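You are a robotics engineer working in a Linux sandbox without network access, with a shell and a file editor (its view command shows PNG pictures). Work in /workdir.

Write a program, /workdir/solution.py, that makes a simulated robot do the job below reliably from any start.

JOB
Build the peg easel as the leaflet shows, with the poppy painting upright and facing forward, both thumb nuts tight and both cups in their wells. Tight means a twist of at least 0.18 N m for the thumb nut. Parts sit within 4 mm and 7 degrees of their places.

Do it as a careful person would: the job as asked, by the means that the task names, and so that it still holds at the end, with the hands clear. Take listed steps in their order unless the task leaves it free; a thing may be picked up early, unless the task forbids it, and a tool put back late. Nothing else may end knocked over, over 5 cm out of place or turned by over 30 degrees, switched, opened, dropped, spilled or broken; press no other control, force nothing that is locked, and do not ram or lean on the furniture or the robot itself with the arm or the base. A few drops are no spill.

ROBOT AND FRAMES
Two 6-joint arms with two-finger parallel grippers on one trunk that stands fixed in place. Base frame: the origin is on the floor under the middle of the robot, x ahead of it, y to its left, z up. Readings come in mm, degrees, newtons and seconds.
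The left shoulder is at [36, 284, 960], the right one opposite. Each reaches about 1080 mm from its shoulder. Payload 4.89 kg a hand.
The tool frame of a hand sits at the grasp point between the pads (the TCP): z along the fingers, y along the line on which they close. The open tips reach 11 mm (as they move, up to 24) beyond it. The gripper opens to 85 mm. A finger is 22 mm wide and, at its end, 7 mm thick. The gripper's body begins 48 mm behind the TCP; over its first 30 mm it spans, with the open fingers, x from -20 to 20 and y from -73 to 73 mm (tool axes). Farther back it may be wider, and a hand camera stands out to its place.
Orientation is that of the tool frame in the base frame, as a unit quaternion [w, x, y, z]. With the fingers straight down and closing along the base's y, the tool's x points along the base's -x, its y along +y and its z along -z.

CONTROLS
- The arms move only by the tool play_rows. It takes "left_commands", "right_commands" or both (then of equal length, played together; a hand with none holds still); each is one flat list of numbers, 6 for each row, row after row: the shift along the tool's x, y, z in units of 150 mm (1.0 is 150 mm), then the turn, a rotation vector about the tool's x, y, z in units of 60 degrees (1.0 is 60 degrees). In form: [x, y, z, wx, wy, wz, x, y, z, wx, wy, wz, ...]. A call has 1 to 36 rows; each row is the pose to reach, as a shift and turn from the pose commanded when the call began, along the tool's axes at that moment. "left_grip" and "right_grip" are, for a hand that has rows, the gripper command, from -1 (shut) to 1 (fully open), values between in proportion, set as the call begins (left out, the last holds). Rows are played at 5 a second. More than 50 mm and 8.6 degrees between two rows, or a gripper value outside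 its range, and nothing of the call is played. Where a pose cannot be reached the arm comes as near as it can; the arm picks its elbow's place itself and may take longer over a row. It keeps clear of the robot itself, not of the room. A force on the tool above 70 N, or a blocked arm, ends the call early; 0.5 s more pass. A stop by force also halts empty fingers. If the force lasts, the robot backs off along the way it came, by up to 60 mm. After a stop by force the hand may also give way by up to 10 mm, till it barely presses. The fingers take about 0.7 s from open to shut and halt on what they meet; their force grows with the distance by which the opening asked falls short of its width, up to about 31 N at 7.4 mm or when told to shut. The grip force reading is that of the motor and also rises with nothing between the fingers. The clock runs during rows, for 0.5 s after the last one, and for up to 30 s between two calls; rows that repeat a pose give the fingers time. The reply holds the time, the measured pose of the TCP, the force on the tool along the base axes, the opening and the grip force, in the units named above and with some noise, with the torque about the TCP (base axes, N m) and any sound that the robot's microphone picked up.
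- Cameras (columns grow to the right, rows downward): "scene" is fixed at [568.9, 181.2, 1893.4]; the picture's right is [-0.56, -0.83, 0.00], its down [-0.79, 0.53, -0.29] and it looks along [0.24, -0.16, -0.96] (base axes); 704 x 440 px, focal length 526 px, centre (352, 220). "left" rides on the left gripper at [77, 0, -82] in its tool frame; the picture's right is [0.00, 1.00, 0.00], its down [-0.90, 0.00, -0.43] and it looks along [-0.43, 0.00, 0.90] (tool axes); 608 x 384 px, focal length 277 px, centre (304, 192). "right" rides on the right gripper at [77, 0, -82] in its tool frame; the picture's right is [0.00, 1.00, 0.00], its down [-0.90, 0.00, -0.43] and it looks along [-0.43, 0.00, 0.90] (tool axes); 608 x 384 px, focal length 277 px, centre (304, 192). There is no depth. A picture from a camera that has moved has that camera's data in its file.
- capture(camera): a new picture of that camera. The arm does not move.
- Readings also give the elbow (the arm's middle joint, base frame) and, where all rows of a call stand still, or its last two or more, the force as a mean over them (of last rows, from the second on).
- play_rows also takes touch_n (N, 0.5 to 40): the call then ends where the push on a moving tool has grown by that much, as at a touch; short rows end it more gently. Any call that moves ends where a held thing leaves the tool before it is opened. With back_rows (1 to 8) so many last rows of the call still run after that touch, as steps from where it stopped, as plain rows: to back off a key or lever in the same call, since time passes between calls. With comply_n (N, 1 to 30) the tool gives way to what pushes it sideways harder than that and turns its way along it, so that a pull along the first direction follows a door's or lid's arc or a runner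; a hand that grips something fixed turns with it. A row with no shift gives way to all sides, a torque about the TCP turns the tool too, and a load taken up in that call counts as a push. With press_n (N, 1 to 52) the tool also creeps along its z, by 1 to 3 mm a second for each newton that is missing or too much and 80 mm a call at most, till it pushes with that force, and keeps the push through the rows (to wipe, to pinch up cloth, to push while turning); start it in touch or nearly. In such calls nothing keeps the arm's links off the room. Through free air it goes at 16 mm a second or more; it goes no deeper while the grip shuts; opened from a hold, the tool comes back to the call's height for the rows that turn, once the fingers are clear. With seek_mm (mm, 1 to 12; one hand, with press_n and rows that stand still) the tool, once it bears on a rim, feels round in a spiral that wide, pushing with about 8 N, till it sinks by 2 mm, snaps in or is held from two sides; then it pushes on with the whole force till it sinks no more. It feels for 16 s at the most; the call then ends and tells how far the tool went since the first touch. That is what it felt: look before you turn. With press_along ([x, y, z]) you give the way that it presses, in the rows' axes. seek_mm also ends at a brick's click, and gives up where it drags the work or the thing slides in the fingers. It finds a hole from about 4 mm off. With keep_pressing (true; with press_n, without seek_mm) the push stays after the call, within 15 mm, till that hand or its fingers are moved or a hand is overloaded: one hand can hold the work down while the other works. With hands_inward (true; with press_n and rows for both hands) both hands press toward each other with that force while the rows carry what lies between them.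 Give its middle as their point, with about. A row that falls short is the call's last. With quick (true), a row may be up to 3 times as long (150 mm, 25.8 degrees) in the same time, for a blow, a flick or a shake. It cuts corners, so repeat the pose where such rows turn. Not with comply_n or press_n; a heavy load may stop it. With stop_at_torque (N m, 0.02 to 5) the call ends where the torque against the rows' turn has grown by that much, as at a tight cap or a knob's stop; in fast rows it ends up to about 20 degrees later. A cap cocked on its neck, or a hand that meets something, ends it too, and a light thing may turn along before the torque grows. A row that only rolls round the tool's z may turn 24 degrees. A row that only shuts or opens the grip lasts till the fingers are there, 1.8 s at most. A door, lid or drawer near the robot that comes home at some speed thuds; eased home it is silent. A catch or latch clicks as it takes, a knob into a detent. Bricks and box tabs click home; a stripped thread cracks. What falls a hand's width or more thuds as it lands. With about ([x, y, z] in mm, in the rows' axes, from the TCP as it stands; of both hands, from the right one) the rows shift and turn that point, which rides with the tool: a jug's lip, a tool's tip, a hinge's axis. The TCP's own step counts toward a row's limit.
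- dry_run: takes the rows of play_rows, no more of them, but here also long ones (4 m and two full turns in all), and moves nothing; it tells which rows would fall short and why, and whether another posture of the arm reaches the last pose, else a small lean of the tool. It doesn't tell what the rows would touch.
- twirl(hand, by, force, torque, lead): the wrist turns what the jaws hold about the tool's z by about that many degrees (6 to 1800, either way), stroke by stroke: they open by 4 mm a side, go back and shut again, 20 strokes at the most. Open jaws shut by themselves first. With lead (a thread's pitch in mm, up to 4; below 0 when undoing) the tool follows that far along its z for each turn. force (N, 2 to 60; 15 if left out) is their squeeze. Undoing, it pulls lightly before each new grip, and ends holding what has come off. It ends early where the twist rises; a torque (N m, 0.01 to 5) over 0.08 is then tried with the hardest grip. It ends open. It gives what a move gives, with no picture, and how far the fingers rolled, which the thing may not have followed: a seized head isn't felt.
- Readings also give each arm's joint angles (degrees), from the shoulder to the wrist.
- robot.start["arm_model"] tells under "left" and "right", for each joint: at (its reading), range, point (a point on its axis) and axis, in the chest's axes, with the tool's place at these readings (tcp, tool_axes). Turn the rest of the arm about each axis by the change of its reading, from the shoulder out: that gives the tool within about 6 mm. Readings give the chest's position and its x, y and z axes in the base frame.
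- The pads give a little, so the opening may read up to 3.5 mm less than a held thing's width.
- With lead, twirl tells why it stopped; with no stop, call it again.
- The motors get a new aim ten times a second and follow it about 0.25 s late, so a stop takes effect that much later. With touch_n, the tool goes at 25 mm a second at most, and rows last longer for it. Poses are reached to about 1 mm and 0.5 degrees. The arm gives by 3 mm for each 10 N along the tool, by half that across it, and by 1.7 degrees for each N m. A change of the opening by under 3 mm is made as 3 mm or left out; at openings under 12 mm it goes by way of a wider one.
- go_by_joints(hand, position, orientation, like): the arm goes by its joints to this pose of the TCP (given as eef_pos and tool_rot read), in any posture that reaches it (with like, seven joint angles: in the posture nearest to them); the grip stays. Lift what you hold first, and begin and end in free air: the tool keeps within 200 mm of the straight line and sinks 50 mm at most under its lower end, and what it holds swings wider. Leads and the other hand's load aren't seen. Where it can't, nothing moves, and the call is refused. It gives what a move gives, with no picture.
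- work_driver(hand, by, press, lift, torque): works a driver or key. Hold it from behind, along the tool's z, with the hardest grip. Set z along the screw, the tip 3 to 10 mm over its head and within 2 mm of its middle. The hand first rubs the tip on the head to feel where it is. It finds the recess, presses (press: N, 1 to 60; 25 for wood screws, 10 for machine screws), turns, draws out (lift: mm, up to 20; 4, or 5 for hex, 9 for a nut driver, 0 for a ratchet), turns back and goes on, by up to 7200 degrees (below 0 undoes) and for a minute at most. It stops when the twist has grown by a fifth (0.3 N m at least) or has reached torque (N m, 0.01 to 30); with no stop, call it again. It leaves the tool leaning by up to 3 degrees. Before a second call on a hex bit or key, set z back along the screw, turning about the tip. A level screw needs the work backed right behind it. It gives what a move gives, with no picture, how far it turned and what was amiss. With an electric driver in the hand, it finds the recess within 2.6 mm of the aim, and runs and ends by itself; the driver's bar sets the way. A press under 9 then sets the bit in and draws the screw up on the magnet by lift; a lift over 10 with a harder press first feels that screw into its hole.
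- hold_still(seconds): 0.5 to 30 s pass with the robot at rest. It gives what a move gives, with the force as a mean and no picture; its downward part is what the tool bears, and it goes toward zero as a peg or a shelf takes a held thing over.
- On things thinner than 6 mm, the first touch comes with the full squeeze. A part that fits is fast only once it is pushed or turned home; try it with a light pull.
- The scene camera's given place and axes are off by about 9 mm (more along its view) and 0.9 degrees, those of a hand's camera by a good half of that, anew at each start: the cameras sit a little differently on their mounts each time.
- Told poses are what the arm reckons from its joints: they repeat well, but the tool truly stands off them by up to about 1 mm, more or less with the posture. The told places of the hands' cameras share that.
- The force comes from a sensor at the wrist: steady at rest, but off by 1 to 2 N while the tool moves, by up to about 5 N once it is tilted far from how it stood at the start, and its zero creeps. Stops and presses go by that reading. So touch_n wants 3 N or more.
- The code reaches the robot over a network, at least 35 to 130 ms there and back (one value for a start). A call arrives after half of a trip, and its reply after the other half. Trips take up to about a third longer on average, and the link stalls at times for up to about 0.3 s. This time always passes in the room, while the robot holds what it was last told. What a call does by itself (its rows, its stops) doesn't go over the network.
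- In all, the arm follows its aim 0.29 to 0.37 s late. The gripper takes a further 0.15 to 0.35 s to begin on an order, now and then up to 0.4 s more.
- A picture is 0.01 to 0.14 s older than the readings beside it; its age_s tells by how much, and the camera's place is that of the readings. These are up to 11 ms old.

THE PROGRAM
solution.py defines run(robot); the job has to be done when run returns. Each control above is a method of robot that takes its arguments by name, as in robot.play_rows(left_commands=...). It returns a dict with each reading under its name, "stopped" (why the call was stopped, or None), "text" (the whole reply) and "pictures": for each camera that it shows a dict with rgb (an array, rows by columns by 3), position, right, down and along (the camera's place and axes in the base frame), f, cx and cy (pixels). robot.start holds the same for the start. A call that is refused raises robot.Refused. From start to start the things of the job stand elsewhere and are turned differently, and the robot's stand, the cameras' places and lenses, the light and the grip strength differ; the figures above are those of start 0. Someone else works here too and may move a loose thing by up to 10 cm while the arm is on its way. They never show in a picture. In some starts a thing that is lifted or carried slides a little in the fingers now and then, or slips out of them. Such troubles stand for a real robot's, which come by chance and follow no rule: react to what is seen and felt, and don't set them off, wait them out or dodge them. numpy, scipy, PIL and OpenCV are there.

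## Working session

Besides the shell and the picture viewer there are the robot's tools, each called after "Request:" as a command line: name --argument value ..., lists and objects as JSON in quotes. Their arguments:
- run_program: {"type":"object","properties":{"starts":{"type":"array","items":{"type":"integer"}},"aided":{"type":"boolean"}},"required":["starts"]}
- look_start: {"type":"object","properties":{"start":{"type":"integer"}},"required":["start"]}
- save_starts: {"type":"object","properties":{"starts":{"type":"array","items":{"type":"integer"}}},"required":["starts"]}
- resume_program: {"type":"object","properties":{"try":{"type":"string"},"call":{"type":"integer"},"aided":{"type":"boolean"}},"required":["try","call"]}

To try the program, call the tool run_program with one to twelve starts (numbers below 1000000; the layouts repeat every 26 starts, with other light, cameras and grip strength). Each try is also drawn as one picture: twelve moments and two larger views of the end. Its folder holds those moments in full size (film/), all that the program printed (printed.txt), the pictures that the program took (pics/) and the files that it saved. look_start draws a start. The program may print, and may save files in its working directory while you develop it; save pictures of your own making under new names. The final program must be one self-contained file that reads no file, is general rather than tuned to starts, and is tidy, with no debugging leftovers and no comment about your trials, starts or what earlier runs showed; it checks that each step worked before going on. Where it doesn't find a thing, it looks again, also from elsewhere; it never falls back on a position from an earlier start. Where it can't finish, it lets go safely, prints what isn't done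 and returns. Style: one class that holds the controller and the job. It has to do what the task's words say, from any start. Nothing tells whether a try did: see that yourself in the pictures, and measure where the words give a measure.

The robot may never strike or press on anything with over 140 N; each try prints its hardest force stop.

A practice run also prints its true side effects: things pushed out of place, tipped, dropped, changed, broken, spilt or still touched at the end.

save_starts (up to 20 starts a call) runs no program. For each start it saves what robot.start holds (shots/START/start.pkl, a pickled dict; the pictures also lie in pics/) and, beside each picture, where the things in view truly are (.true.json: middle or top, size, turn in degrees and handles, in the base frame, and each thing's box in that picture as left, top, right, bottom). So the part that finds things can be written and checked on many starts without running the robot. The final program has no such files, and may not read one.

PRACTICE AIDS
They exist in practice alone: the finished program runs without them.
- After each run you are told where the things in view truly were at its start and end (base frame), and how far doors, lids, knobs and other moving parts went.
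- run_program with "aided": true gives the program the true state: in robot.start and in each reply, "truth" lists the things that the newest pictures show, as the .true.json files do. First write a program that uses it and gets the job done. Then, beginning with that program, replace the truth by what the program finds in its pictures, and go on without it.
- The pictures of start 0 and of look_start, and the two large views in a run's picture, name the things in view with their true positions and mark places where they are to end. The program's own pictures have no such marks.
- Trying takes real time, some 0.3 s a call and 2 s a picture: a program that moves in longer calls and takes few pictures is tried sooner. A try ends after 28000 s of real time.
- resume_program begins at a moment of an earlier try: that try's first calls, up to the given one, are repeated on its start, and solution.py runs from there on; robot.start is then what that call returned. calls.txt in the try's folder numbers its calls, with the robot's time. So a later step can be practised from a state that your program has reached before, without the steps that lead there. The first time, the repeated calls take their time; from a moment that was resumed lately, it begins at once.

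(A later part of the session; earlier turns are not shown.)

```bash
cd /workdir; cat src/20_arm.py; cat dev/lib.py; cat tmp/car.py
```

```text
def blobs(image, radius):
    """By how much each cell outshines all pairs of opposite cells this far away: lines and edges get nothing."""
    padded, (rows, columns) = np.pad(image, radius, mode="edge"), image.shape
    around = np.array([padded[i:i + rows, j:j + columns] for i, j, _ in np.int32(ring(radius, 24)[0] + radius + 0.5)])
    return image - np.minimum(around[:12], around[12:]).max(0)


class Setback(Exception):
    """A step did not work out."""


TROUBLES = Setback, ArithmeticError, LookupError, ValueError, cv2.error


class EaselBuilder:
    def __init__(self, robot):
        self.robot = robot
        self.reading = dict(robot.start)
        self.random = np.random.default_rng(0)
        self.links = {side: self.measure_links(side) for side in SIDES}
        self.aim = {side: self.tool(side) for side in SIDES}
        self.trim = {side: EYE for side in SIDES}
        self.mount = {side: EYE for side in SIDES}
        self.gains = {side: np.ones(3) for side in SIDES}
        self.held = {side: None for side in SIDES}
        self.things, self.lost, self.trail = [], [], []
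        self.base = self.site = self.yaw = None
        self.secured_at = EYE
        self.doubt = self.berth = 0
        self.tasks = self.leaflet()
        self.table = Record(height=740.0, near=None, far=None)

    # ------------------------------------------------------------ kinematics

    def measure_links(self, side):
        model = self.robot.start["arm_model"][side]
        point, across = np.array(model["point"], float), np.array(model["axis"][1], float)
        flat = point - np.outer(point @ across, across)
        down = np.array(model["tool_axes"][2], float)
        wrist = point[5] + unit(model["axis"][5]) * (unit(model["axis"][5]) @ (point[6] - point[5]))
        return Record(root=point[0] + self.robot.start["chest position"], upper=length(flat[3] - flat[1]),
                      fore=length(flat[4] - flat[3]), offset=(wrist - point[0]) @ across,
                      wrist=length(wrist - point[5]), hand=(model["tcp"] - wrist) @ down,
                      limits=np.delete(np.array(model["range"], float), 2, axis=0))

    def solve_joints(self, side, poses):
        """Joint angles for tool poses, and how many mm of reach are to spare (negative: out of reach)."""
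        arm, sign = self.links[side], SIDES[side]
        poses = np.asarray(poses)
        x, z = poses[..., :3, 0], poses[..., :3, 2]
        wrist = poses[..., :3, 3] - arm.hand * z - arm.root
        heading = np.arctan2(wrist[..., 1], wrist[..., 0])
        heading = heading - np.arcsin(np.clip(arm.offset / length(wrist[..., :2]), -1, 1))
        ahead = np.stack([np.cos(heading), np.sin(heading), 0 * heading], -1)
        across = np.cross(UP, ahead)
        link = unit(np.cross(z, across))
        end = wrist - arm.wrist * link
        out, up = (end * ahead).sum(-1), end[..., 2]
        span = np.hypot(out, up)
        elbow = np.arccos(np.clip((span ** 2 - arm.upper ** 2 - arm.fore ** 2) / (2 * arm.upper * arm.fore), -1, 1))
        shoulder = np.arctan2(out, up) - np.arctan2(arm.fore * np.sin(elbow), arm.upper + arm.fore * np.cos(elbow))
        pitch = shoulder + elbow + np.pi / 2 - np.arctan2((link * ahead).sum(-1), link[..., 2])
        swing = np.arccos(np.clip(-sign * (z * across).sum(-1), -1, 1))
        roll = -sign * np.arctan2((np.cross(x, link) * z).sum(-1), -(link * x).sum(-1))
        joints = np.degrees(np.stack([-sign * heading, shoulder, elbow, pitch, swing, roll], -1))
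        joints[..., 3] = (joints[..., 3] + 75) % 360 - 75
        allowed = ((joints > arm.limits[:, 0] + 2.5) & (joints < arm.limits[:, 1] - 2.5)).all(-1)
        allowed &= (joints[..., 2] < 145) & (joints[..., 3] > 25) & (joints[..., 4] > 24) & (joints[..., 4] < 140)
        return joints, np.where(allowed, arm.upper + arm.fore - span - 3, -99.0)

    def skeleton(self, side, joints):
        """The tool's poses at these joint angles, and the ends of the arm's links."""
        arm, sign = self.links[side], SIDES[side]
        heading, shoulder, elbow, pitch, swing, roll = np.radians(joints).T[..., None]
        ahead = np.cos(heading) * [1, 0, 0] - sign * np.sin(heading) * [0, 1, 0]
        across = np.cos(heading) * [0, 1, 0] + sign * np.sin(heading) * [1, 0, 0]
        upper, fore, link, normal = (np.sin(a) * ahead + np.cos(a) * UP for a in (
            shoulder, shoulder + elbow, shoulder + elbow - pitch + np.pi / 2, shoulder + elbow - pitch + np.pi))
        bend = arm.root + arm.upper * upper
        end = bend + arm.fore * fore
        knuckle = end + arm.offset * across
        z = np.sin(swing) * normal - sign * np.cos(swing) * across
        out = np.cos(swing) * normal + sign * np.sin(swing) * across
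        x, y = -np.cos(roll) * link - np.sin(roll) * out, sign * (np.cos(roll) * out - np.sin(roll) * link)
        poses = np.tile(EYE, z.shape[:-1] + (1, 1))
        poses[..., :3, :] = np.stack([x, y, z, knuckle + arm.wrist * link + arm.hand * z], -1)
        return poses, np.stack([arm.root + 0 * bend, bend, end, knuckle, knuckle + arm.wrist * link], -2)

    def arm_balls(self, side, pose):
        """Balls that fill the arm behind the hand."""
        ends = self.skeleton(side, self.solve_joints(side, pose)[0])[1]
        return np.c_[ARM_BALLS[:, :5] @ ends, ARM_BALLS[:, 5] + self.berth]

    # ------------------------------------------------------------ readings and calls

    def tool(self, side):
        pose = shift(*self.reading[side + "_eef_pos"])
        pose[:3, :3] = Rotation.from_quat(np.roll(self.reading[side + "_tool_rot"], -1)).as_matrix()
        return pose

    def gap(self, side):
        return float(np.clip(self.reading[side + "_finger_gap"], 0, 85))

    def force(self, side):
        return np.array(self.reading[side + "_force"], float)

    def call(self, control, **arguments):
        try:
            reply = getattr(self.robot, control)(**arguments)
        except self.robot.Refused as refusal:
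            raise Setback(f"{control} was refused: {refusal}") from None
        self.reading.update(reply)
        for side, thing in self.held.items():
            if thing:
                thing.pose = self.tool(side) @ thing.grip
        return reply

    def play(self, side, poses, gap=None, **options):
        """Plays tool poses as rows, in as many calls as it takes; tells why it stopped, if it did."""
        poses = list(poses)
        if gap is not None:
            options[side + "_grip"] = float(np.clip(gap / 42.5 - 1, -1, 1))
        while poses:
            rows = np.array([untwist(inverse(self.aim[side]) @ pose) for pose in poses[:36]])
            too_far = np.flatnonzero(length(rows[:, 3:]) > 100)
            rows = rows[:too_far[0]] if len(too_far) else rows
            commands = (rows / [150, 150, 150, 60, 60, 60]).ravel().tolist()
            reply = self.call("play_rows", **{side + "_commands": commands}, **options)
            self.aim[side], poses = poses[len(rows) - 1], poses[len(rows):]
            short = "out of reach" in reply["text"] and max(apart(self.tool(side), self.aim[side])) > 2
            stopped = reply["stopped"]
            if "leant on" in reply["text"]:
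                stopped, self.berth = "it leant on something", min(self.berth + 6, 18)
            if stopped or short or "press_n" in options or "comply_n" in options:
                self.aim[side] = self.tool(side)
            if stopped:
                return stopped
            if short:
                raise Setback(f"the {side} hand fell short of its goal")
        return None

    def line(self, side, goal, step=25.0, **options):
        """Moves the tool straight to goal, by step mm a row."""
        self.make_way(side, [goal])
        start = self.aim[side]
        way = untwist(inverse(start) @ goal)
        count = int(np.ceil(max(length(way[:3]) / step, length(way[3:]) / min(step / 3, 6), 0.5)))
        return self.play(side, [start @ twist(way * (k + 1) / count) for k in range(count)], **options)

    def ease(self, side, free):
        """Takes the push off a tool that has given way under it; free is the force that it read without a push."""
        tool = self.tool(side)
        push = (self.force(side) - free) @ tool[:3, :3]
        self.aim[side] = tool
        if length(push) > 4:
            self.aim[side] = tool @ shift(*-push * COMPLIANCE)
            self.play(side, [tool] * 2)
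            self.aim[side] = self.tool(side)

    def set_gap(self, side, gap):
        if gap == 0 or abs(gap - self.gap(side)) > 3:
            self.play(side, [self.aim[side]] * 2, gap)

    # ------------------------------------------------------------ clearance and free moves

    def body(self, side, pose, gap, load=None):
        """Balls that fill an arm with its tool at pose, and points of its load (a model and its grip)."""
        hand = hand_balls(round(gap))
        balls = [np.c_[carry(pose, hand[:, :3]), hand[:, 3]], self.arm_balls(side, pose)]
        if load:
            balls.append(dots(carry(pose @ load[1], load[0])))
        return np.vstack(balls)

    def load(self, side):
        thing = self.held[side]
        return thing and (carry(inverse(thing.pose), self.cloud(thing)), thing.grip)

    def family(self, thing):
        """A thing with all that is mounted on it."""
        return [thing] + [t for t in self.things if t.seat is not None and thing.model is BASE]

    def cloud(self, thing):
        return np.vstack([carry(self.where(t), t.model.cloud) for t in self.family(thing)])

    def where(self, thing):
        return thing.pose if thing.seat is None else self.base.pose @ thing.seat

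    def room(self, balls, without=(), ground=1):
        """The least distance of balls from the things, the leaflet and (times ground) the table and its boards."""
        centres, radii = balls[:, :3], balls[:, 3]
        height = centres[:, 2] - self.table.height
        before = np.maximum(self.table.near - centres[:, 0], 0) if self.table.near else 0
        least = ground * (np.where(before > 0, np.hypot(np.maximum(height, 0), before), height) - radii).min()
        if self.table.far:
            behind = (self.table.far + 0.55 * height - centres[:, 0]) * 0.87 - radii
            least = min(least, np.maximum(behind, height - 290 - radii).min())
        return self.room_among(balls, without, least, ground)

    def room_among(self, balls, without, least=50.0, ground=1):
        """The least distance of balls from the things, if it is under least."""
        centres, radii = balls[:, :3], balls[:, 3]
        for thing in self.things:
            if any(thing is t for t in without):
                continue
            pose = self.where(thing)
            near = length(centres - carry(pose, thing.model.middle)) - radii - thing.model.radius < least
            if near.any():
                for place, half, is_rod in thing.model.solids:
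                    gap = (distances(centres[near], pose @ place, half, is_rod) - radii[near]).min()
                    least = min(least, gap * (ground if thing.model is BOARD else 1))
        return least

    def other_arm(self, side, pose=None):
        """Balls for the other arm and its load, where it is or with its tool at pose."""
        other = OTHER[side]
        balls = self.body(other, self.aim[other] if pose is None else pose, self.gap(other), self.load(other))
        return balls[(balls[:, 3] > 10) | (np.arange(len(balls)) % 4 == 0)]

    def between(self, balls, other):
        """The least distance between the balls of two arms."""
        some = balls[(balls[:, 3] > 10) | (np.arange(len(balls)) % 4 == 0)]
        return (length(some[:, None, :3] - other[:, :3]) - some[:, 3:] - other[:, 3]).min()

    def free_room(self, side, pose, other, gap=None):
        """The clearance from everything else of an arm and what it holds, or the space between its empty fingers."""
        thing, gap = self.held[side], self.gap(side) if gap is None else gap
        balls = self.body(side, pose, gap, self.load(side) or (span(gap), EYE))
        return min(self.between(balls, other) - 15, self.room(balls, self.family(thing) if thing else ()))

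    def arm_room(self, side, poses):
        """How far an arm stays from the other one with its tool at these poses."""
        other = self.other_arm(side)
        return min(self.between(self.body(side, pose, self.gap(side), self.load(side)), other) for pose in poses)

    def make_way(self, side, poses):
        """Sends the other arm aside if this one would come too near to it at one of these poses."""
        if self.arm_room(side, poses) < 10 and not self.park(OTHER[side]) and self.arm_room(side, poses) < 0:
            raise Setback("the arms block each other")

    def joint_leg(self, side, a, b, step):
        """Tool poses from joints a to joints b, easing in and out."""
        rough = self.skeleton(side, np.linspace(a, b, 9))[0]
        shifts = length(np.diff(rough[:, :3, 3], axis=0))
        turns = np.degrees(np.arccos(np.clip(((rough[1:, :3, :3] * rough[:-1, :3, :3]).sum((1, 2)) - 1) / 2, -1, 1)))
        count = int(np.ceil(8 * max(shifts.max() / step, turns.max() / min(step / 5, 7), 1 / 8)))
        speeds = np.r_[0.35, 0.7, np.ones(count - 1), 0.7, 0.35]
        return self.skeleton(side, a + np.outer(np.cumsum(speeds) / speeds.sum(), b - a))[0]

    def corners(self, side, start, goal):
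        """Poses by way of which the tool might get round what stands between start and goal."""
        a, b = self.solve_joints(side, [start, goal])[0]
        poses = [shift(z=h) @ pose @ shift(x, 0, -z) for pose in (start, goal)
                 for x, z, h in ((0, 45, 0), (0, 100, 0), (0, 90, 80), (50, 70, 0))]
        middles = list(self.skeleton(side, np.linspace(a, b, 5)[1:-1])[0])
        rests = [self.rest_pose(side) @ turn("z", roll) for roll in (0, 90, -90)]
        for pose in [start, goal] + middles + rests:
            inward = unit((self.links[side].root - pose[:3, 3]) * [1, 1, 0])
            moves = (50, 0), (120, 0), (200, 0), (280, 0), (110, 70), (200, 70), (290, 70), (260, 160), (40, 150)
            poses += [shift(*h * UP + d * inward) @ pose for h, d in moves]
        return poses + [pose for hand, pose in self.trail if hand == side][-4:]

    def route(self, side, goal, margin=6):
        """Joint angles of the corners of a clear way to goal, or None. A load keeps low and over the table."""
        start, other, thing = self.aim[side], self.other_arm(side), self.held[side]
        ends = [self.free_room(side, pose, other) for pose in (start, goal)]
        if self.solve_joints(side, goal)[1] < 0 or ends[1] < 0:
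            return None

        def is_clear(pose):
            gone = length(pose[:3, 3] - [start[:3, 3], goal[:3, 3]])
            wanted = min(margin, *(0.8 * np.minimum(ends, 15) - 1 + margin / 130 * gone + 0.2 * np.minimum(ends, 0)))
            return self.free_room(side, pose, other) >= wanted

        def is_open(a, b):
            poses = self.joint_leg(side, a, b, 22)
            return all(is_clear(poses[k]) for k in sorted(range(len(poses)), key=lambda k: -((k + 1) & -(k + 1))))

        joints = self.solve_joints(side, [start, goal])[0]
        if is_open(*joints):
            return joints
        poses = self.corners(side, start, goal)
        spares = self.solve_joints(side, poses)[1]
        poses = [start, goal] + [pose for pose, spare in zip(poses, spares) if spare > 0 and is_clear(pose)]
        joints = self.solve_joints(side, poses)[0]
        costs = length((joints[:, None] - joints) * [1, 1, 0.6, 0.4, 0.4, 0.3]) + 4
        if thing:
            x, _, z = np.array([carry(pose @ thing.grip, thing.model.middle) for pose in poses]).T
            costs += np.clip(self.table.near + 50 - x, 0, 60) + 0.03 * (z - self.table.height)
        tried = set()
        while len(tried) < 300:
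            before = dijkstra(costs, indices=0, return_predecessors=True)[1]
            if before[1] < 0:
                return None
            way = [1]
            while way[0]:
                way.insert(0, before[way[0]])
            for leg in [leg for leg in zip(way, way[1:]) if leg not in tried]:
                tried.add(leg)
                if not is_open(*joints[list(leg)]):
                    costs[leg] = np.inf
                    break
            else:
                return joints[way]
        return None

    def travel(self, side, goal, gap=None):
        """Takes the tool to goal by a clear way, sending the other arm aside if need be.

        Fingers reach farther as they shut, so the hand first makes room for that.
        """
        if gap is not None and gap < self.gap(side) - 3:
            other, gaps = self.other_arm(side), np.linspace(self.gap(side), gap, 4)
            now, *shutting = (self.free_room(side, self.aim[side], other, each) for each in gaps)
            if min(shutting) < min(now - 2, 5):
                self.travel(side, self.aim[side] @ shift(z=-20))
            self.set_gap(side, gap)
            if self.gap(side) > gap + 5:
                self.draw_back(side, 85)
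                raise Setback("something stands between the fingers")
        for margin, aside in ((20, False), (20, not self.held[OTHER[side]]), (6, False), (6, True)):
            if aside:
                self.park_other(side)
            way = self.route(side, goal, margin)
            if way is not None:
                break
        else:
            raise Setback(f"no clear way for the {side} hand")
        self.follow(side, way)
        if gap is not None:
            self.set_gap(side, gap)

    def follow(self, side, way):
        """Moves an arm through the corners of a route."""
        for a, b in zip(way, way[1:]):
            self.trail.append((side, self.aim[side]))
            stopped = self.play(side, self.joint_leg(side, a, b, 28 if self.held[side] else 42))
            if stopped:
                raise Setback(f"the {side} arm was stopped: {stopped}")
            miss = apart(self.tool(side), self.aim[side])[0]
            if miss > 2:
                meant, self.aim[side] = self.aim[side], self.tool(side)
                if miss > 15 or self.line(side, meant, step=8):
                    raise Setback(f"the {side} hand fell short of its goal")

    def rest_pose(self, side):
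        return shift(500, 470 * SIDES[side], self.table.height + 300) @ DOWN

    def park(self, side):
        """Takes an arm aside; tells whether it is there."""
        goal = self.rest_pose(side)
        if apart(self.aim[side], goal)[0] < 12:
            return True
        for margin in (20, 6):
            way = self.route(side, goal, margin)
            if way is not None:
                self.follow(side, way)
                return True
        return False

    def park_other(self, side):
        """Takes the other arm aside; if this one is in the way it goes first, or both go back the way they came."""
        for hand, pose in [(side, self.rest_pose(side))] + self.trail[:-17:-1]:
            if self.park(OTHER[side]):
                return
            way = self.route(hand, pose)
            if way is not None:
                self.follow(hand, way)
        raise Setback("the arms block each other")
import pickle,sys,types,time,glob; sys.path.insert(0,'/workdir'); sys.path.insert(0,'/workdir/dev')
open('/workdir/tmp/all.py','w').write(''.join(open(f).read() for f in sorted(glob.glob('/workdir/src/*.py'))))
exec(compile(''.join(open(f).read() for f in sorted(glob.glob('/workdir/src/*.py'))),'/workdir/tmp/all.py','exec'),globals())
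from mont import mont,save
from truth import truth
np.set_printoptions(precision=2,suppress=True,linewidth=170)
def builder(s): return EaselBuilder(types.SimpleNamespace(start=pickle.load(open(f'/workdir/shots/{s%26}/start.pkl','rb'))))
def draw(b,p,things,scale=2):
    o=cv2.resize(p.rgb,None,fx=scale,fy=scale,interpolation=cv2.INTER_CUBIC)
    for t in things:
        m=b.match(p,t,2.5)
        if m:
            for u,n,f,w in zip(m.pixels,m.normals,m.offsets,m.weights):
                cv2.circle(o,tuple(np.int32((u-n*f+.5)*scale)),1,(0,0,255) if abs(f)<1 and w>.3 else (255,0,0),-1)
    return o
def yaw_of(T): return np.degrees(np.arctan2(T[1,0],T[0,0]))
NAMES={'base':'easel base','upright':'easel upright','ledge':'canvas ledge','holder':'top canvas holder','rail':'head rail','painting':'poppy field painting','peg':'easel peg','nut':'thumb nut','cup':'dipper cup'}
MODELS={m.name:m for m in (BASE,UPRIGHT,LEDGE,HOLDER,RAIL,PAINTING,PEG,NUT,CUP,BLOCK,BOARD,RACK)}
def err(s,t):
    c=carry(t.pose,t.model.middle); T=[q for q in truth(s%26) if q['name']==NAMES.get(t.model.name) or (t.model is BOARD and 'board' in q['name'])]
    if not T: return f'{c}'
    q=min(T,key=lambda q:length(c-q['centre']))
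    return f"{c-q['centre']} yaw {yaw_of(t.pose):.1f}/{q['yaw']} tilt {angle(t.pose[:3,2],UP):.0f}/{q['tilt']}"
def crop(b,p,t,size=200,dots=True,centre=None,radius=None):
    pose=b.pose_in(p,t); c=carry(pose,t.model.middle) if centre is None else centre
    u,d=project(p,b.lens(p),c); r=(radius or t.model.radius*1.35)*p.f/max(d,1); k=size/(2*r)
    if d<30 or not(0<u[0]<608 and 0<u[1]<384): return None
    M=np.array([[k,0,size/2-k*u[0]],[0,k,size/2-k*u[1]]]); o=cv2.warpAffine(p.rgb,M,(size,size),flags=cv2.INTER_CUBIC)
    m=b.match(p,t,2.5) if dots else None
    if m:
        for q,n,f,w in zip(m.pixels,m.normals,m.offsets,m.weights):
            cv2.circle(o,tuple(np.int32(np.round(M@np.r_[q-n*f,1]))),1,(0,0,255) if abs(f)<1 and w>.3 else (255,0,255),-1)
    return o
def world(s):
    b=builder(s); b.mount,T=pickle.load(open(f'/workdir/tmp/w{s}.pkl','rb')); b.things=[b.new_thing(MODELS[n],p) for n,p in T]; b.base=b.things[0]; return b
class Un(pickle.Unpickler):
    def persistent_load(self, n): return MODELS[n]
def load(path):
    import solution
    st,n,extra=Un(open(path,'rb')).load(); b=builder(0); vars(b).update(st); return b,extra
def why(b,side,poses,gap,without=()):
    j,sp=b.solve_joints(side,poses); best=(99,)
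    if sp.min()<3: return f'reach {sp.round()} {j[np.argmin(sp)].round()}'
    for k,pose in enumerate(poses):
        balls=b.body(side,pose,gap); balls[:,3]+=4*(balls[:,3]>12)
        h=(balls[:,2]-740-balls[:,3])*6; i=np.argmin(h)
        if h[i]<best[0]: best=(round(h[i],1),'table',k,carry(inverse(pose),balls[i,:3]).round(),balls[i,3])
        for t in b.things:
            if any(t is w for w in without): continue
            for place,half,r in t.model.solids:
                d=(distances(balls[:,:3],b.where(t)@place,half,r)-balls[:,3])*(6 if t.model is BOARD else 1); i=np.argmin(d)
                if d[i]<best[0]: best=(round(d[i],1),t.model.name,k,carry(inverse(pose),balls[i,:3]).round(),balls[i,3])
    return best
import json
def pics_of(b,run,upto,first=1):
    out=[]
    for f in sorted(glob.glob(f'/workdir/runs/{run}/pics/*.png')):
        n,side=f.split('/')[-1][:-4].split('_')
        if side=='scene' or not first<=int(n)<=upto: continue
        s=json.load(open(f[:-4]+'.json')); told=frame(s['position'],s['along'],s['down']); o=OTHER[side]
        out.append(Record(side=side,rgb=cv2.imread(f)[...,::-1].copy(),f=s['f'],gap=85,layers={},centre=np.array([s['cx'],s['cy']])-.5,told=told,error=EYE,tools={side:told@inverse(LENS),o:b.rest_pose(o)},other=b.body(o,b.rest_pose(o),85),n=int(n)))
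    return out
_load=load
def load(path):
    b,e=_load(path); vars(b).setdefault('berth',0); return b,e
_load2=load
def load(path):
    b,e=_load2(path); vars(b).setdefault('gains',{s:np.ones(3) for s in SIDES}); return b,e
_load3=load
def load(path):
    b,e=_load3(path)
    for t in b.things: vars(t).setdefault('tries',0); vars(t).setdefault('fell',False)
    return b,e
_load4=load
def load(path):
    b,e=_load4(path); vars(b).setdefault('secured_at',EYE); return b,e
exec(open('/workdir/dev/lib.py').read())
for ck in ('c0392_move','c0477_move'):
    b,_=load(f'/workdir/runs/080_start2056/{ck}.pkl'); base=b.base; goal=b.site
    if '392' in ck: base.pose=shift(-.2,-2.4)@base.pose
    p=b.choose_carry(goal); print(ck,p and (p.side,p.cost))
    for b.doubt in (0,1,1,2,2,3,3):
        s=b.stand(b.tasks[4]); print(b.doubt,s[:2,3].round(),round(b.room_among(b.base_at(s),b.family(base)),1),end=' | ')
    print()
for d in sorted(glob.glob('/workdir/runs/07[89]_*')):
    fs=sorted(glob.glob(d+'/c*_install.pkl'))
    for f in fs:
        b,_=load(f); task=b.next_task()
        if task and task.model is LEDGE and not any(b.held.values()):
            t=b.all_of(LEDGE)[0]; p=b.choose(t,t.pose,b.seat_costs(t,task))
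            if p: print(d[-4:],p.side,round(b.strain(p.side,[b.approach(task,EYE,inverse(p.grasp.pose),task.entry+h) for h in (55,20)],54,[t]),1),end=' | ')
            break
```

```bash
cd /workdir; ls runs/081_start2068 | grep pkl | tail -20; awk '$1>=350 && $1<=385' runs/081_start2068/calls.txt | cut -c1-220 | head -60; grep -n "BASE" src/10_head.py
```

```text
c0029_move.pkl
c0029_stock.pkl
c0055_move.pkl
c0071_recover.pkl
c0079_move.pkl
c0101_install.pkl
c0145_install.pkl
c0198_install.pkl
c0265_install.pkl
c0343_move.pkl
c0360_recover.pkl
c0372_recover.pkl
c0373_recover.pkl
c0380_recover.pkl
c0381_recover.pkl
c0388_recover.pkl
c0389_recover.pkl
350 742.2 s play_rows
351 743.7 s play_rows
352 746.7 s play_rows
353 749.9 s play_rows
354 749.9 s capture
355 751.2 s play_rows
356 753.3 s play_rows
357 755.5 s play_rows
358 757.0 s play_rows
359 761.3 s play_rows
360 764.7 s play_rows
361 767.3 s play_rows
362 769.0 s play_rows
363 773.8 s play_rows
364 774.8 s play_rows
365 779.1 s play_rows
366 781.1 s play_rows
367 782.0 s play_rows
368 783.8 s play_rows
369 783.9 s capture
370 786.8 s play_rows
371 788.9 s play_rows
372 791.7 s play_rows
373 794.8 s play_rows
374 799.0 s play_rows
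375 803.6 s play_rows
376 805.6 s play_rows
377 805.6 s capture
378 808.6 s play_rows
379 810.8 s play_rows
380 813.5 s play_rows
381 816.4 s play_rows
382 820.6 s play_rows
383 825.1 s play_rows
384 827.0 s play_rows
385 827.1 s capture
349:BASE = shape(
387:STOCK = [(BASE, 1), (BOARD, 2), (LEDGE, 1), (HOLDER, 1), (PAINTING, 1), (UPRIGHT, 2), (RAIL, 1), (BLOCK, 1),
390:BASE.grasps = (pinches(MAST, 38, 30, {0: 0}, leaning(0, 15, 30))
```

```bash
cd /workdir; sed -n 345,400p src/10_head.py; n=$(grep -n "c0343\|#343\|^343\| 343 " runs/081_start2068/log.txt | head -1 | cut -d: -f1); echo $n; tail -n 90 runs/081_start2068/log.txt | cut -c1-260; cat dev/trace.py
```

```text
STEEP, LEVEL = (45, 60, 72), (65, 80, 90)
ALL_ROUND = [turn("z", a) for a in range(0, 360, 15)]
ON_END = [turn("y", 90), turn("y", -90)]

BASE = shape(
    "base",
    [box((-110, -19, -44.5), (110, 19, 0), MAST), box((-110, -102.5, 16), (110, -54.5, 30))]
    + [box((x - 10.6, -102, 0), (x + 10.6, 102, 16)) for x in (-89.8, 89.8)],
    holes=[square_hole(MAST @ shift(x), 20.7, 16.6) for x in (-60, 60)]
    + [round_hole(shift(x, -78.5, 30), 34.6) for x in (-45, 45)])
UPRIGHT = shape(
    "upright", [box((-10, -8, 0), (10, 8, 240))], [rod(240, 270, 2.5)],
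    [round_hole(turn("x", 90 * s) @ shift(0, 56 * s, 8), 7) for s in (1, -1)],
    rests=[turn("x", -90), turn("y", 90)], lays=[turn("y", 90)], twins=[EYE, turn("z", 180)])
LEDGE = shape(
    "ledge", [box((-110, -27, 0), (110, 27, 20)), box((-110, -27, 20), (110, -17.5, 29))],
    holes=[square_hole(shift(x, 11, z) @ turn("x", a), 20.7, 16.6) for x in (-60, 60) for z, a in ((20, 0), (0, 180))],
    rests=[EYE, turn("x", 169), turn("x", 90), turn("x", -90)], lays=ON_END)
HOLDER = shape(
    "holder", [box((-80, -27, 9), (80, 27, 23)), box((-80, -27, 0), (80, -19.5, 9)), box((-80, 20, 0), (80, 27, 9))],
    holes=[square_hole(shift(x, 11, z) @ turn("x", a), 20.7, 16.6) for x in (-60, 60) for z, a in ((23, 0), (9, 180))],
    rests=[turn("x", a) for a in (0, 180, 90, -90)], lays=ON_END)
RAIL = shape(
    "rail", [box((-80, -12, 0), (80, 12, 16))],
    holes=[round_hole(shift(x, 0, z) @ turn("x", a), 8.6) for x in (-60, 60) for z, a in ((16, 0), (0, 180))],
    rests=[EYE, turn("x", 90)], lays=ON_END, twins=[EYE, turn("z", 180)])
PAINTING = shape("painting", [box((-90, -8, 0), (90, 8, 130))], rests=[EYE, turn("x", 90), turn("x", 104)],
                 lays=[*ON_END, DOWN], colour="canvas", enough=0.35)
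PEG = shape("peg", rods=[rod(0, PEG_HEAD, 7.7), rod(-23.5, 0, 2.7), rod(-26, -23.5, 1.7)],
            rests=[turn("y", 90), EYE, turn("y", 180)], twins=ALL_ROUND, colour="red", enough=0.5)
NUT = shape("nut", rods=[rod(5, 14, 12.7), rod(0, 5, 7.7)],
            holes=[round_hole(shift(z=14), 6), round_hole(turn("x", 180), 7.8)],
            rests=[EYE, turn("y", 40), turn("y", 90), turn("y", 180)], lays=[turn("y", 90)], twins=ALL_ROUND,
            colour="brass", enough=0.48)
CUP = shape("cup", rods=[rod(0, 30, 16.6)], holes=[round_hole(shift(z=30), 34.1)],
            rests=[EYE, turn("y", 20), turn("y", 90)], lays=[turn("y", 90)], twins=ALL_ROUND, colour="metal",
            enough=0.55)
BLOCK = shape("peg block", [box((-40.5, -13, 0), (40.5, 13, 30))],
              holes=[round_hole(shift(x, 0, 30), 7) for x in (-27, 27)], enough=0.6)
RACK = shape("rack", [box((-60, y - 6, 0), (60, y + 6, 20)) for y in (-15, 15)])
BOARD = shape("parts board", [box((-150, -130, 0), (150, 130, BOARD_THICKNESS)),
                              box((140, -130, BOARD_THICKNESS), (150, 130, 18))], colour="board", enough=0.58)
STOCK = [(BASE, 1), (BOARD, 2), (LEDGE, 1), (HOLDER, 1), (PAINTING, 1), (UPRIGHT, 2), (RAIL, 1), (BLOCK, 1),
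         (CUP, 2), (NUT, 2), (PEG, 2)]

BASE.grasps = (pinches(MAST, 38, 30, {0: 0}, leaning(0, 15, 30))
               + pinches(shift(0, -78.5, 30), 48, 20, {0: 1}, leaning(0, 15, 30, 45)))
UPRIGHT.grasps = pinches(frame([0, -8, 0], [0, -1, 0], [-1, 0, 0]), 20, 13.5,
                         {65: 0, 80: 0.3, 100: 0.8, 120: 1.5}, leaning(0, 8, 18, 30, each=0.02))
UPRIGHT.grasps += pinches(frame([10, 0, 0], [1, 0, 0], [0, -1, 0]), 16, 16,
                          {80: 2, 110: 2.5}, leaning(0, 20, 40, each=0.02))
for end in (1, -1):
    LEDGE.grasps += pinches(shift(z=20), 54, 17.5, {95 * end: 0}, {end * t: 0.01 * t for t in (20, 30, 40)})
LEDGE.grasps += pinches(shift(z=20), 54, 17.5, {0: 0}, leaning(0, 20))
HOLDER.grasps = pinches(shift(z=23), 54, 20, {0: 0, -15: 0.5, 15: 0.5}, leaning(0, 10, 20, 30))
RAIL.grasps = pinches(shift(z=16), 24, 13.5, {0: 0, -20: 0.5, 20: 0.5}, leaning(0, 15, 30))

[250]   SHORT left [ 500.  470. 1040.] (np.float64(5.064582904840191), np.float64(0.4131639514332848))
[253]     r  {'right_grip': -1.0} pos [ 733.2 -113.9  840.2] F [ 0.  -2.2  1.7] T [0.09 0.19 0.26] gap 0.0  
[254]     r  {'touch_n': 4} pos [ 768.1 -113.2  833.3] F [-1. -2.  2.] T [0.09 0.15 0.25] gap 0.0  
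[265]   fit base [-0.16  4.22  0.24  0.18 -0.18  0.65] part  like [0.88 0.41] tops [-0.6  0.3  0. ] [ 0.9 -1.2 -0. ]
[265]   fit base [-0.06 -0.03 -0.09  0.01  0.01 -0.01] part [-0.19  0.49  0.21 -0.13 -1.91 -0.03] like [0.88 0.93 0.76 0.77] tops [-1.   0.6  0.2] [-0.   0.5 -0. ]
[265] EXAMINED peg like 0.81 height 0.3 miss [1.] lean 2.3 HOME
[265]     TRUE easel peg [819.0, -112.0, 815.0] -119.0 81 on mast [59.5 -3.7 55.3]
[265]     TRUE easel peg [797.0, 391.0, 762.0] -82.0 0 on mast [-443.6  -10.8   -0.6]
[265] === install peg t 559.2 real 900
[273] inspect left peg [797.19 390.42 761.66] yaw 0.5 tilt 0.7 like 0.78 3
[273] grasp left peg cost 3.1 open 30 tip [0.  0.  3.5] z [-0.34  0.   -0.94] x [-0.94  0.    0.34] 
[277]   last look peg [0.78 0.8  0.77 0.72] points 36
[279]     l  {'touch_n': 6} pos [801.4 398.3 791.4] F [-0.3 -0.8 -0.4] T [ 0.11 -0.05 -0.03] gap 30.0  
[280]     l  {'left_grip': -1.0} pos [801.4 398.3 791.4] F [-0.2 -0.8  0. ] T [ 0.13 -0.02 -0.02] gap 16.0  
[282]   grip like 0.76 change [ 0.07  0.25  0.09 -0.25 -0.2  -0.04]
[288]   grip like 0.66 change [ 1.21  0.14  1.    0.11 -0.25  0.08]
[293]   grip2 like 0.64 change [ 1.19 -0.07 -1.46  0.39 -0.52  0.14]
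[293]   fit base [ 0.    0.01 -0.    0.   -0.   -0.  ] part [ 0.16  0.07 -0.11  0.1  -0.18  0.07] like [0.94 0.93 0.63 0.57] tops [-0.6  0.4 -0. ] [-1.1  1.6 -0. ]
[300]   grip2 like 0.65 change [-0.32 -0.11  0.27 -0.03  0.8  -0.06]
[300]   fit base [-0.01 -0.    0.   -0.   -0.    0.  ] part [-0.04 -0.03  0.03 -0.14 -0.03 -0.06] like [0.9  0.89 0.93 0.65 0.54 0.58] tops [-0.2  0.3  0.1] [-0.2  0.9 -0.3]
[304]   fit base [-0.02  0.38  0.09  0.02 -0.01 -0.01] part [-0.1   0.13  0.22  0.11 -0.05  0.09] like [0.88 0.87 0.93 0.65 0.54 0.58] tops [-0.1  0.3  0.1] [-0.1  0.9 -0.3]
[308]   fit base [ 0.02 -0.4   0.12 -0.    0.   -0.04] part [ 0.15 -0.05 -0.32 -0.04 -0.26 -0.03] like [0.91 0.88 0.93 0.64 0.54 0.58] tops [-0.4  0.4  0. ] [-0.3  0.9 -0.4]
[308]   aligned [-0.39 -0.31  0.48 -0.14  0.14 -0.16]
[309]     l  {'touch_n': 5} pos [772.9   5.7 836.2] F [-1.6  0.   1.6] T [ 0.03 -0.3  -0.04] gap 15.5  
[309]   left 19.4
[311]   grip2 like 0.61 change [-0.09  0.05  0.3  -0.04 -0.15  0.01]
[311]   fit base [-0.    0.02 -0.    0.01 -0.   -0.  ] part [-0.06  0.01  0.08 -0.06 -0.05 -0.02] like [0.91 0.87 0.58 0.5 ] tops [-0.7  0.6  0.2] [-0.5  0.9 -0.4]
[311]   entered True 19.5
[312]     l  {'touch_n': 4} pos [789.3   5.9 833.2] F [-1.2  0.7 -0.9] T [ 0.   -0.25 -0.05] gap 15.5  
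[312]   left 2.3
[314]   grip2 like 0.5 change [ 0.24  0.11 -0.4  -0.01 -2.25  0.04]
[314]   fit base [ 0.    0.01 -0.    0.    0.    0.  ] part [-0.28  0.03  0.51 -0.06  1.75 -0.01] like [0.82 0.91 0.5  0.26] tops [-0.5  0.8  0.1] [-0.8  1.  -0.4]
[325]   fit base [-0.04  0.12 -0.06 -0.38  0.17 -0.1 ] part  like [0.87 0.92] tops [1.8 0.8 0.4] [ 1.1  0.4 -0. ]
[325]   fit base [ 0.02  0.   -0.02 -0.01  0.   -0.01] part [-0.29 -0.44  3.34 -0.2  -1.49  0.13] like [0.87 0.92 0.7  0.71] tops [2.1 0.9 0.4] [ 1.1  0.4 -0. ]
[325] EXAMINED peg like 0.74 height 3.6 miss [0.2] lean 1.6 not home
[325]     TRUE easel peg [819.0, -112.0, 815.0] -119.0 81 on mast [58.2 -4.3 55.3]
[325]     TRUE easel peg [815.0, 7.0, 816.0] -102.0 81 on mast [-60.8  -7.4  55.2]
[325] PUSH
[326]     l  {'left_grip': -1.0} pos [808.  102.6 860.8] F [-0.3 -1.  -0.7] T [ 0.05 -0.01  0.03] gap 0.0  
[331]     l  {'left_grip': -1.0} pos [734.9   5.8 834.8] F [-1.3  1.2 -1.3] T [ 0.04 -0.14 -0.15] gap 0.0  
[332]     l  {'touch_n': 4} pos [768.4   6.1 827.6] F [-1.6  0.5 -1.3] T [ 0.07 -0.14 -0.02] gap 0.0  
[343]   fit base [-0.3   2.31 -0.13  0.1  -0.01 -0.5 ] part  like [0.86 0.87] tops [0.3 0.7 0. ] [ 1.2  0.8 -0. ]
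[343]   fit base [ 0.04 -0.   -0.04 -0.02 -0.   -0.  ] part [-0.35  0.21  0.34 -0.57 -1.84 -0.54] like [0.86 0.87 0.72 0.68] tops [ 0.5  0.6 -0. ] [ 1.2  0.7 -0. ]
[343] EXAMINED peg like 0.74 height 0.4 miss [0.8] lean 2.2 HOME
[343]     TRUE easel peg [821.0, -112.0, 815.0] -119.0 81 on mast [58.4 -4.  55.5]
[343]     TRUE easel peg [821.0, 8.0, 815.0] -98.0 81 on mast [-61.6  -4.1  55.1]
[343] === move base
[345]      pegs 729.2 [[58.4, -4.0, 55.5], [-61.6, -4.1, 55.1]]
[348]      pegs 735.2 [[58.4, -4.0, 55.5], [-61.6, -4.1, 55.1]]
[348] inspect right base [805.48 -52.57 769.54] yaw -90.1 tilt 0.2 like 0.95 2
[350] grasp right base cost 5.8 open 62 tip [  5.  -78.5  15.5] z [ 0.5   0.   -0.87] x [-0.87  0.   -0.5 ] 
[354]      pegs 749.9 [[59.2, -3.5, 55.9], [-60.8, -3.5, 55.4]]
[354]   last look base [0.96 0.95 0.95] points 335
[356]     r  {'touch_n': 6} pos [727.7 -46.9 774. ] F [-1.2 -0.1  1.3] T [ 0.14 -0.17  0.09] gap 62.5  
[357]     r  {'right_grip': -1.0} pos [727.5 -46.5 774. ] F [-2.5  0.2  0.9] T [ 0.19 -0.47  0.17] gap 48.0  
[360]     r  {} pos [877.3 -28.6 796. ] F [-0.4 -1.6  1.5] T [-0.02 -0.06  0.  ] gap 0.0 stopped in row 12 (right hand): the held thing left the tool 
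[360] SETBACK in move_base : the base was stopped on its way
[360] PRINT Setback: the base was stopped on its way.
[369]      pegs 783.8 [[76.6, -52.7, 46.3], [-33.1, -4.1, 56.6]]
[372]   SHORT right [734.11  18.59 962.65] (np.float64(23.189242021099844), np.float64(1.61399286245668))
[372] SETBACK in travel : the right hand fell short of its goal
[372] PRINT Setback: the right hand fell short of its goal.
[373]   SHORT right [ 664.81 -178.79 1215.9 ] (np.float64(20.305964074497382), np.float64(1.5838452455771275))
[373] SETBACK in recover : the right hand fell short of its goal
[373] PRINT Setback: the right hand fell short of its goal.
[377]      pegs 805.6 [[87.4, -45.0, 47.9], [-12.9, 20.0, 61.7]]
[380]   SHORT right [734.11  18.59 962.65] (np.float64(31.206632467783813), np.float64(4.9346894836747435))
[380] SETBACK in travel : the right hand fell short of its goal
[380] PRINT Setback: the right hand fell short of its goal.
[381]   SHORT right [ 728.65 -150.88 1142.79] (np.float64(24.694916319831016), np.float64(5.011756862517848))
[381] SETBACK in recover : the right hand fell short of its goal
[381] PRINT Setback: the right hand fell short of its goal.
[385]      pegs 827.0 [[78.5, -28.6, 51.4], [-6.4, 53.8, 68.9]]
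[388]   SHORT right [734.11  18.59 962.65] (np.float64(33.19192222778623), np.float64(5.765599323298754))
[388] SETBACK in travel : the right hand fell short of its goal
[388] PRINT Setback: the right hand fell short of its goal.
[389]   SHORT right [ 662.66 -176.42 1134.25] (np.float64(27.62924513797673), np.float64(6.133333318087264))
[389] SETBACK in recover : the right hand fell short of its goal
[389] PRINT Setback: the right hand fell short of its goal.
[393]      pegs 848.4 [[77.4, -21.8, 52.8], [-5.0, 63.0, 70.8]]
[396]   SHORT right [734.11  18.59 962.65] (np.float64(29.05708176961267), np.float64(5.897736593635404))
[396] SETBACK in travel : the right hand fell short of its goal
[396] PRINT Setback: the right hand fell short of its goal.
[396] PRINT Cannot go on: too many setbacks.
[397]   SHORT right [ 726.74 -149.22 1141.11] (np.float64(21.880265252306312), np.float64(6.244778449468483))
[397] PRINT Cannot go on: the right hand fell short of its goal.
[397] PRINT Not done: ledge, painting, holder, rail, nut, nut, cup, cup
[397] END t 859.0 real 1233 pics 110
[397] OWN base [801.1  -9.8] 80.5 fast [False, False]
[397] VERDICT FAILED upr 0.3 | upr 0.8 | peg 1.9 | peg 1.1 | ledge UNSEEN | painting UNSEEN | holder UNSEEN | rail UNSEEN | nut UNSEEN | nut UNSEEN | cup UNSEEN | cup UNSEEN


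# ======== development tracer
import pickle, time, os, traceback
np.set_printoptions(precision=2, suppress=True, linewidth=200)
COUNT = [0, 0]
KEEP = []; T0 = time.time()
def log(*a):
    with open('log.txt', 'a') as f: print(f"[{COUNT[0]}]", *a, file=f)
_print = print
def print(*a, **k):
    if not k: log('PRINT', *a)
    _print(*a, **k)
_call = EaselBuilder.call
def call(self, control, **k):
    COUNT[0] += 1
    r = _call(self, control, **k)
    if control == 'capture': COUNT[1] += 1
    extra = {a: (np.round(v, 2).tolist() if not isinstance(v, (str, bool)) else v) for a, v in k.items() if 'commands' not in a and a != 'camera'}
    side = 'left' if 'left_commands' in k or k.get('hand') == 'left' else 'right'
    sound = [l for l in r['text'].split('\n') if 'sound' in l.lower() or 'heard' in l.lower()]
    if control != 'capture' and control != 'hold_still' and (r.get('stopped') or sound or any('grip' not in a for a in extra) or extra.get(side + '_grip') == -1):
        log('   ', side[0], control if control != 'play_rows' else '', extra, 'pos', np.array(self.reading[side + '_eef_pos']), 'F', np.array(self.reading[side + '_force']), 'T', np.array(self.reading[side + '_torque']),
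            'gap', self.reading[side + '_finger_gap'], (r.get('stopped') or '').replace('the force on the tool changed by as much as was asked','TOUCH').split('; the commanded')[0][:250], *sound, {a: v for a, v in r.items() if not a.startswith(('left_', 'right_', 'chest', 'pictures', 'truth', 'text', 'stopped', 'left j', 'right j')) and a != 't'} or '')
    return r
EaselBuilder.call = call
def wrap(name, before=None, after=None):
    f = getattr(EaselBuilder, name)
    def g(self, *a, **k):
        if before: before(self, *a, **k)
        try: r = f(self, *a, **k)
        except Setback as e:
            if not getattr(e, 'told', 0): e.told = 1; log('SETBACK in', name, ':', e)
            raise
        except Exception as e:
            if not getattr(e, 'told', 0):
                import traceback; e.told = 1; log('SETBACK BUG in', name, ':', traceback.format_exc())
            raise
        if after: after(self, r, *a, **k)
        return r
    setattr(EaselBuilder, name, g)
def overlay(b, p, things, scale=2):
    o = cv2.resize(p.rgb, None, fx=scale, fy=scale, interpolation=cv2.INTER_CUBIC)
    for t in things:
        m = b.match(p, t, 2.5)
        if m:
            for u, n, f, w in zip(m.pixels, m.normals, m.offsets, m.weights):
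                cv2.circle(o, tuple(np.int32((u - n * f + .5) * scale)), 1, (0, 0, 255) if abs(f) < 1 and w > .3 else (255, 0, 255), -1)
    return o
def snap(b, pics, things, tag):
    if pics: cv2.imwrite(f'o{COUNT[0]:04d}_{tag}.jpg', np.hstack([overlay(b, p, things) for p in pics[:3]])[..., ::-1], [1, 85])
def slim(pics): return [Record(**{**vars(p), 'layers': {}}) for p in pics]
def state(b): return {k: v for k, v in vars(b).items() if k != 'robot'}
ALL_MODELS = [BASE, UPRIGHT, LEDGE, HOLDER, RAIL, PAINTING, PEG, NUT, CUP, BLOCK, BOARD, RACK]
class Pk(pickle.Pickler):
    def persistent_id(self, o): return next((m.name for m in ALL_MODELS if m is o), None)
class Un(pickle.Unpickler):
    def persistent_load(self, n): return next(m for m in ALL_MODELS if m.name == n)
def checkpoint(b, tag, extra=None):
    with open(f'c{COUNT[0]:04d}_{tag}.pkl', 'wb') as f: Pk(f).dump((state(b), COUNT[0], extra))
def restore(b, path):
    st, COUNT[0], extra = Un(open(path, 'rb')).load(); vars(b).update(st); return extra
def yaw_of(T): return np.degrees(np.arctan2(T[1, 0], T[0, 0]))
def told(b, t): return f"{t.model.name} {b.middle(t)} yaw {yaw_of(b.where(t)):.1f} tilt {angle(b.where(t)[:3, 2], UP):.1f}"
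wrap('take_stock', after=lambda b, r: (log('stock', b.table, [untwist(b.mount[s]) for s in SIDES]), checkpoint(b, 'stock')))
wrap('inspect', after=lambda b, r, t, s: (log('inspect', s, told(b, t), 'like', round(b.likeness(r, t), 2), len(r)), snap(b, r, [t], 'inspect_' + t.model.name)))
wrap('find_again', before=lambda b, t: log('FIND AGAIN', told(b, t)), after=lambda b, r, t: log('  found', told(b, t)))
wrap('grasp', before=lambda b, t, p, pics: log('grasp', p.side, t.model.name, 'cost', round(p.cost, 1), 'open', p.opening, 'tip', carry(p.grasp.pose, [0, 0, tip(p.grasp.width)]), 'z', p.grasp.pose[:3, 2], 'x', p.grasp.pose[:3, 0], 'DETOUR' * hasattr(p, 'place')))
_cap = EaselBuilder.capture
def capture(self, side):
    p = _cap(self, side); KEEP.append(p); del KEEP[:-4]; return p
EaselBuilder.capture = capture
G0 = {}
wrap('measure_grip', before=lambda b, s: G0.update(g=b.held[s].grip), after=lambda b, r, s: (log('  grip', 'like', round(r, 2), 'change', untwist(shift(z=-12) @ b.held[s].grip @ inverse(G0['g']) @ shift(z=12))), snap(b, KEEP[-1:], [b.held[s]], 'grip')))
def fe0(b, pics, part=None):
    G0.update(g=part and (part.grip if part.seat is None else part.seat), b=b.base.pose)
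    if KEEP_FITS and (part or not any(b.held.values())): checkpoint(b, 'fit', (slim(pics), part))
def fe1(b, r, pics, part=None):
    if part is None and any(b.held.values()): return
    ups = [t for t in b.all_of(UPRIGHT) if t.seat is not None]; h = [part] if part else []
    ch = '' if not part else untwist(shift(z=-12) @ part.grip @ inverse(G0['g']) @ shift(z=12)) if part.seat is None else untwist(inverse(part.meant) @ part.seat)
    log('  fit base', untwist(inverse(G0['b']) @ b.base.pose), 'part', ch, 'like', np.array([[b.likeness([p], t) for p in pics] for t in [b.base] + h]).ravel(),
        'tops', *[(inverse(MAST)[:3, :3] @ (carry(t.seat, [0, 0, 240]) - carry(t.meant, [0, 0, 240]))).round(1) for t in ups])
    snap(b, pics, b.family(b.base) + h, 'fit')
KEEP_FITS = False
wrap('fit_easel', fe0, fe1)
for n in ('travel', 'fetch', 'bring', 'move_base', 'align'): wrap(n)
def tr(b, *names):
    for t in b.reading.get('truth', []):
        if any(n in t['name'] for n in names) and 'board' not in t['name'] and 'leaflet' not in t['name']: log('    TRUE', t['name'], t['centre'], t['yaw'], t['tilt'], 'on mast', carry(inverse(b.base.pose @ MAST @ shift(z=-SOCKET_DEPTH)), t['centre']).round(1))

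wrap('fit_grip', before=lambda b, s, P: G0.update(g2=b.held[s].grip), after=lambda b, r, s, P: len(P) > 1 and log('  grip2', 'like', round(r, 2), 'change', untwist(shift(z=-12) @ b.held[s].grip @ inverse(G0['g2']) @ shift(z=12))))
def pl1(b, r, side, poses, gap=None, **k):
    if not r and not k and apart(b.tool(side), b.aim[side])[0] > 3: log('  SHORT', side, b.aim[side][:3, 3], apart(b.tool(side), b.aim[side]), *[l for l in b.reading['text'].split('\n') if 'row ' in l])
wrap('play', after=pl1)

def al1(b, r, side, task):
    log('  aligned', untwist(inverse(b.base.pose @ b.seat_of(task, task.twin, task.tight + 4)) @ b.held[side].pose))
wrap('align', after=al1)
wrap('advance', after=lambda b, r, side, task, *a, **k: log('  left', round(b.height_left(side, task), 1)))
wrap('enter', after=lambda b, r, side, task, feel: log('  entered', r, round(b.height_left(side, task), 1)))
def ex1(b, r, task):
    if r:
        h, m = b.offsets(task, b.where(task.part))
        log('EXAMINED', task.model.name, 'like', round(b.likeness(r, task.part), 2), 'height', round(h, 1), 'miss', length(m).round(1), 'lean', round(angle(task.part.seat[:3, 2], task.part.meant[:3, 2]), 1), 'HOME' if b.is_home(task) else 'not home'); snap(b, r, b.family(b.base), 'examine')
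    else: log('EXAMINED', task.model.name, 'GONE'); snap(b, KEEP[-3:], b.family(b.base), 'examine')
    tr(b, task.model.name)
wrap('examine', after=ex1)
wrap('install', before=lambda b, task: (log('=== install', task.model.name, 't', b.reading['t'], 'real', round(time.time() - T0)), checkpoint(b, 'install')))
wrap('move_base', before=lambda b, goal: (log('=== move base'), checkpoint(b, 'move')))
wrap('make_room', before=lambda b: log('MAKE ROOM'))
wrap('recover', before=lambda b, task, keep: checkpoint(b, 'recover'))
for n in ('observe', 'put_away', 'lay_down', 'take_hold_again', 'tighten', 'check_hold'): wrap(n)

wrap('survey', before=lambda b, jitter: log('survey; known', [t.model.name for t in b.things]))
wrap('review', before=lambda b: log('review'), after=lambda b, r: (log('reviewed', [t.done for t in b.tasks]), snap(b, KEEP[-2:], b.family(b.base), 'review')))
wrap('run', after=lambda b, r: log('END t', b.reading['t'], 'real', round(time.time() - T0), 'pics', COUNT[1]))
def pegs(b):
    M = inverse(b.base.pose @ MAST @ shift(z=-SOCKET_DEPTH))
    return [carry(M, t['centre']).round(1).tolist() for t in b.reading.get('truth', []) if t['name'] == 'easel peg']
def st1(b, r, side, goal, gap, sink=0, **k):
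    T = np.array(b.reading[side + '_torque']) @ b.aim[side][:3, :3]
    if gap > 30: log('     back t', b.reading['t'], 'j', b.reading[side + '_joint angles'][6])
    else: log('     stroke t', b.reading['t'], 'j', b.reading[side + '_joint angles'][6], 'Tz', round(T[2], 3), 'other F', b.force(OTHER[side]))
wrap('stroke', after=st1)
wrap('choose_hands', after=lambda b, p, t, *a: log('  hands', p.side, p.end, round(p.cost, 1), t.model.name, p.grasp.pose[:3, 2], p.grasp.pose[:3, 0], 'grip', inverse(p.grip)[:3, 2], inverse(p.grip)[:3, 0]))
wrap('pull_home', before=lambda b, t, p, h: log('PULL')); wrap('push_home', before=lambda b, t: log('PUSH'))
wrap('tighten', after=lambda b, r, t, p: log('  tightened', t.fast, 't', b.reading['t']))
wrap('capture', after=lambda b, r, s: b.tasks[3].done and pegs(b) and log('     pegs', b.reading['t'], pegs(b)))
wrap('choose_drag', after=lambda b, p, t: log('DRAG', told(b, t), p and (p.side, round(p.cost, 1), p.move, p.tool[:3, 2])))
def last_look(b, r, pics, thing, *a, **k):
    if sys._getframe(2).f_code.co_name == 'grasp': log('  last look', thing.model.name, np.array([b.likeness([p], thing) for p in pics]), 'points', round(b.agreement(pics[:1], thing)[1]))
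import sys
wrap('settle', after=last_look)
LATEST = []
wrap('capture', after=lambda b, r, s: LATEST.append(b.reading.get('truth', [])) or LATEST.__delitem__(slice(0, -3)))
NAME_OF = {'base': 'easel base', 'upright': 'easel upright', 'ledge': 'canvas ledge', 'holder': 'top canvas holder', 'rail': 'head rail', 'painting': 'poppy field painting', 'peg': 'easel peg', 'nut': 'thumb nut', 'cup': 'dipper cup'}
def verdict(b, r):
    if not b.base: return
    log('OWN base', b.base.pose[:2, 3], round(yaw_of(b.base.pose), 1), 'fast', [t.fast for t in b.tasks[8:10]])
    T = list(b.robot.capture(camera='scene').get('truth', [])) + [t for L in LATEST[::-1] for t in L]
    if not T: return
    q = next(t for t in T if t['name'] == 'easel base'); B = shift(*q['centre'][:2], 740) @ turn('z', q['yaw']); out = []; ok = True
    for task in b.tasks:
        P = B @ task.seat; c = carry(P, task.model.middle); C = [t for t in T if t['name'] == NAME_OF[task.model.name]]
        t = min(C, key=lambda t: length(c - t['centre']) // 15) if C else None
        if t is None or length(c - t['centre']) > 40: out.append(task.model.name + ' UNSEEN'); ok &= task.model is PEG; continue
        d, tilt = length(c - t['centre']), abs(t['tilt'] - angle(P[:3, 2], UP))
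        yaw = 0 if task.model.round else abs((t['yaw'] - q['yaw'] + 180) % 360 - 180)
        if task.model is UPRIGHT or task.model is RAIL: yaw = min(yaw, 180 - yaw)
        good = d < 4 and tilt < 7 and yaw < 7; ok &= good
        out.append(f"{task.model.name[:3]} {d:.1f}" + ('' if good else f" BAD tilt {tilt:.0f} yaw {yaw:.0f}"))
    log('VERDICT', 'OK' if ok else 'FAILED', ' | '.join(out))
wrap('run', after=verdict)
wrap('push_aside', before=lambda b, t, a: log('NUDGE', round(a, 1)))
def sp0(b, task, pictures):
    log('  aside', round(carry(inverse(task.seat) @ task.part.seat, PAINTING.middle)[0], 1), bool(pictures)); tr(b, 'ledge', 'holder')
wrap('secure_painting', before=sp0)
```

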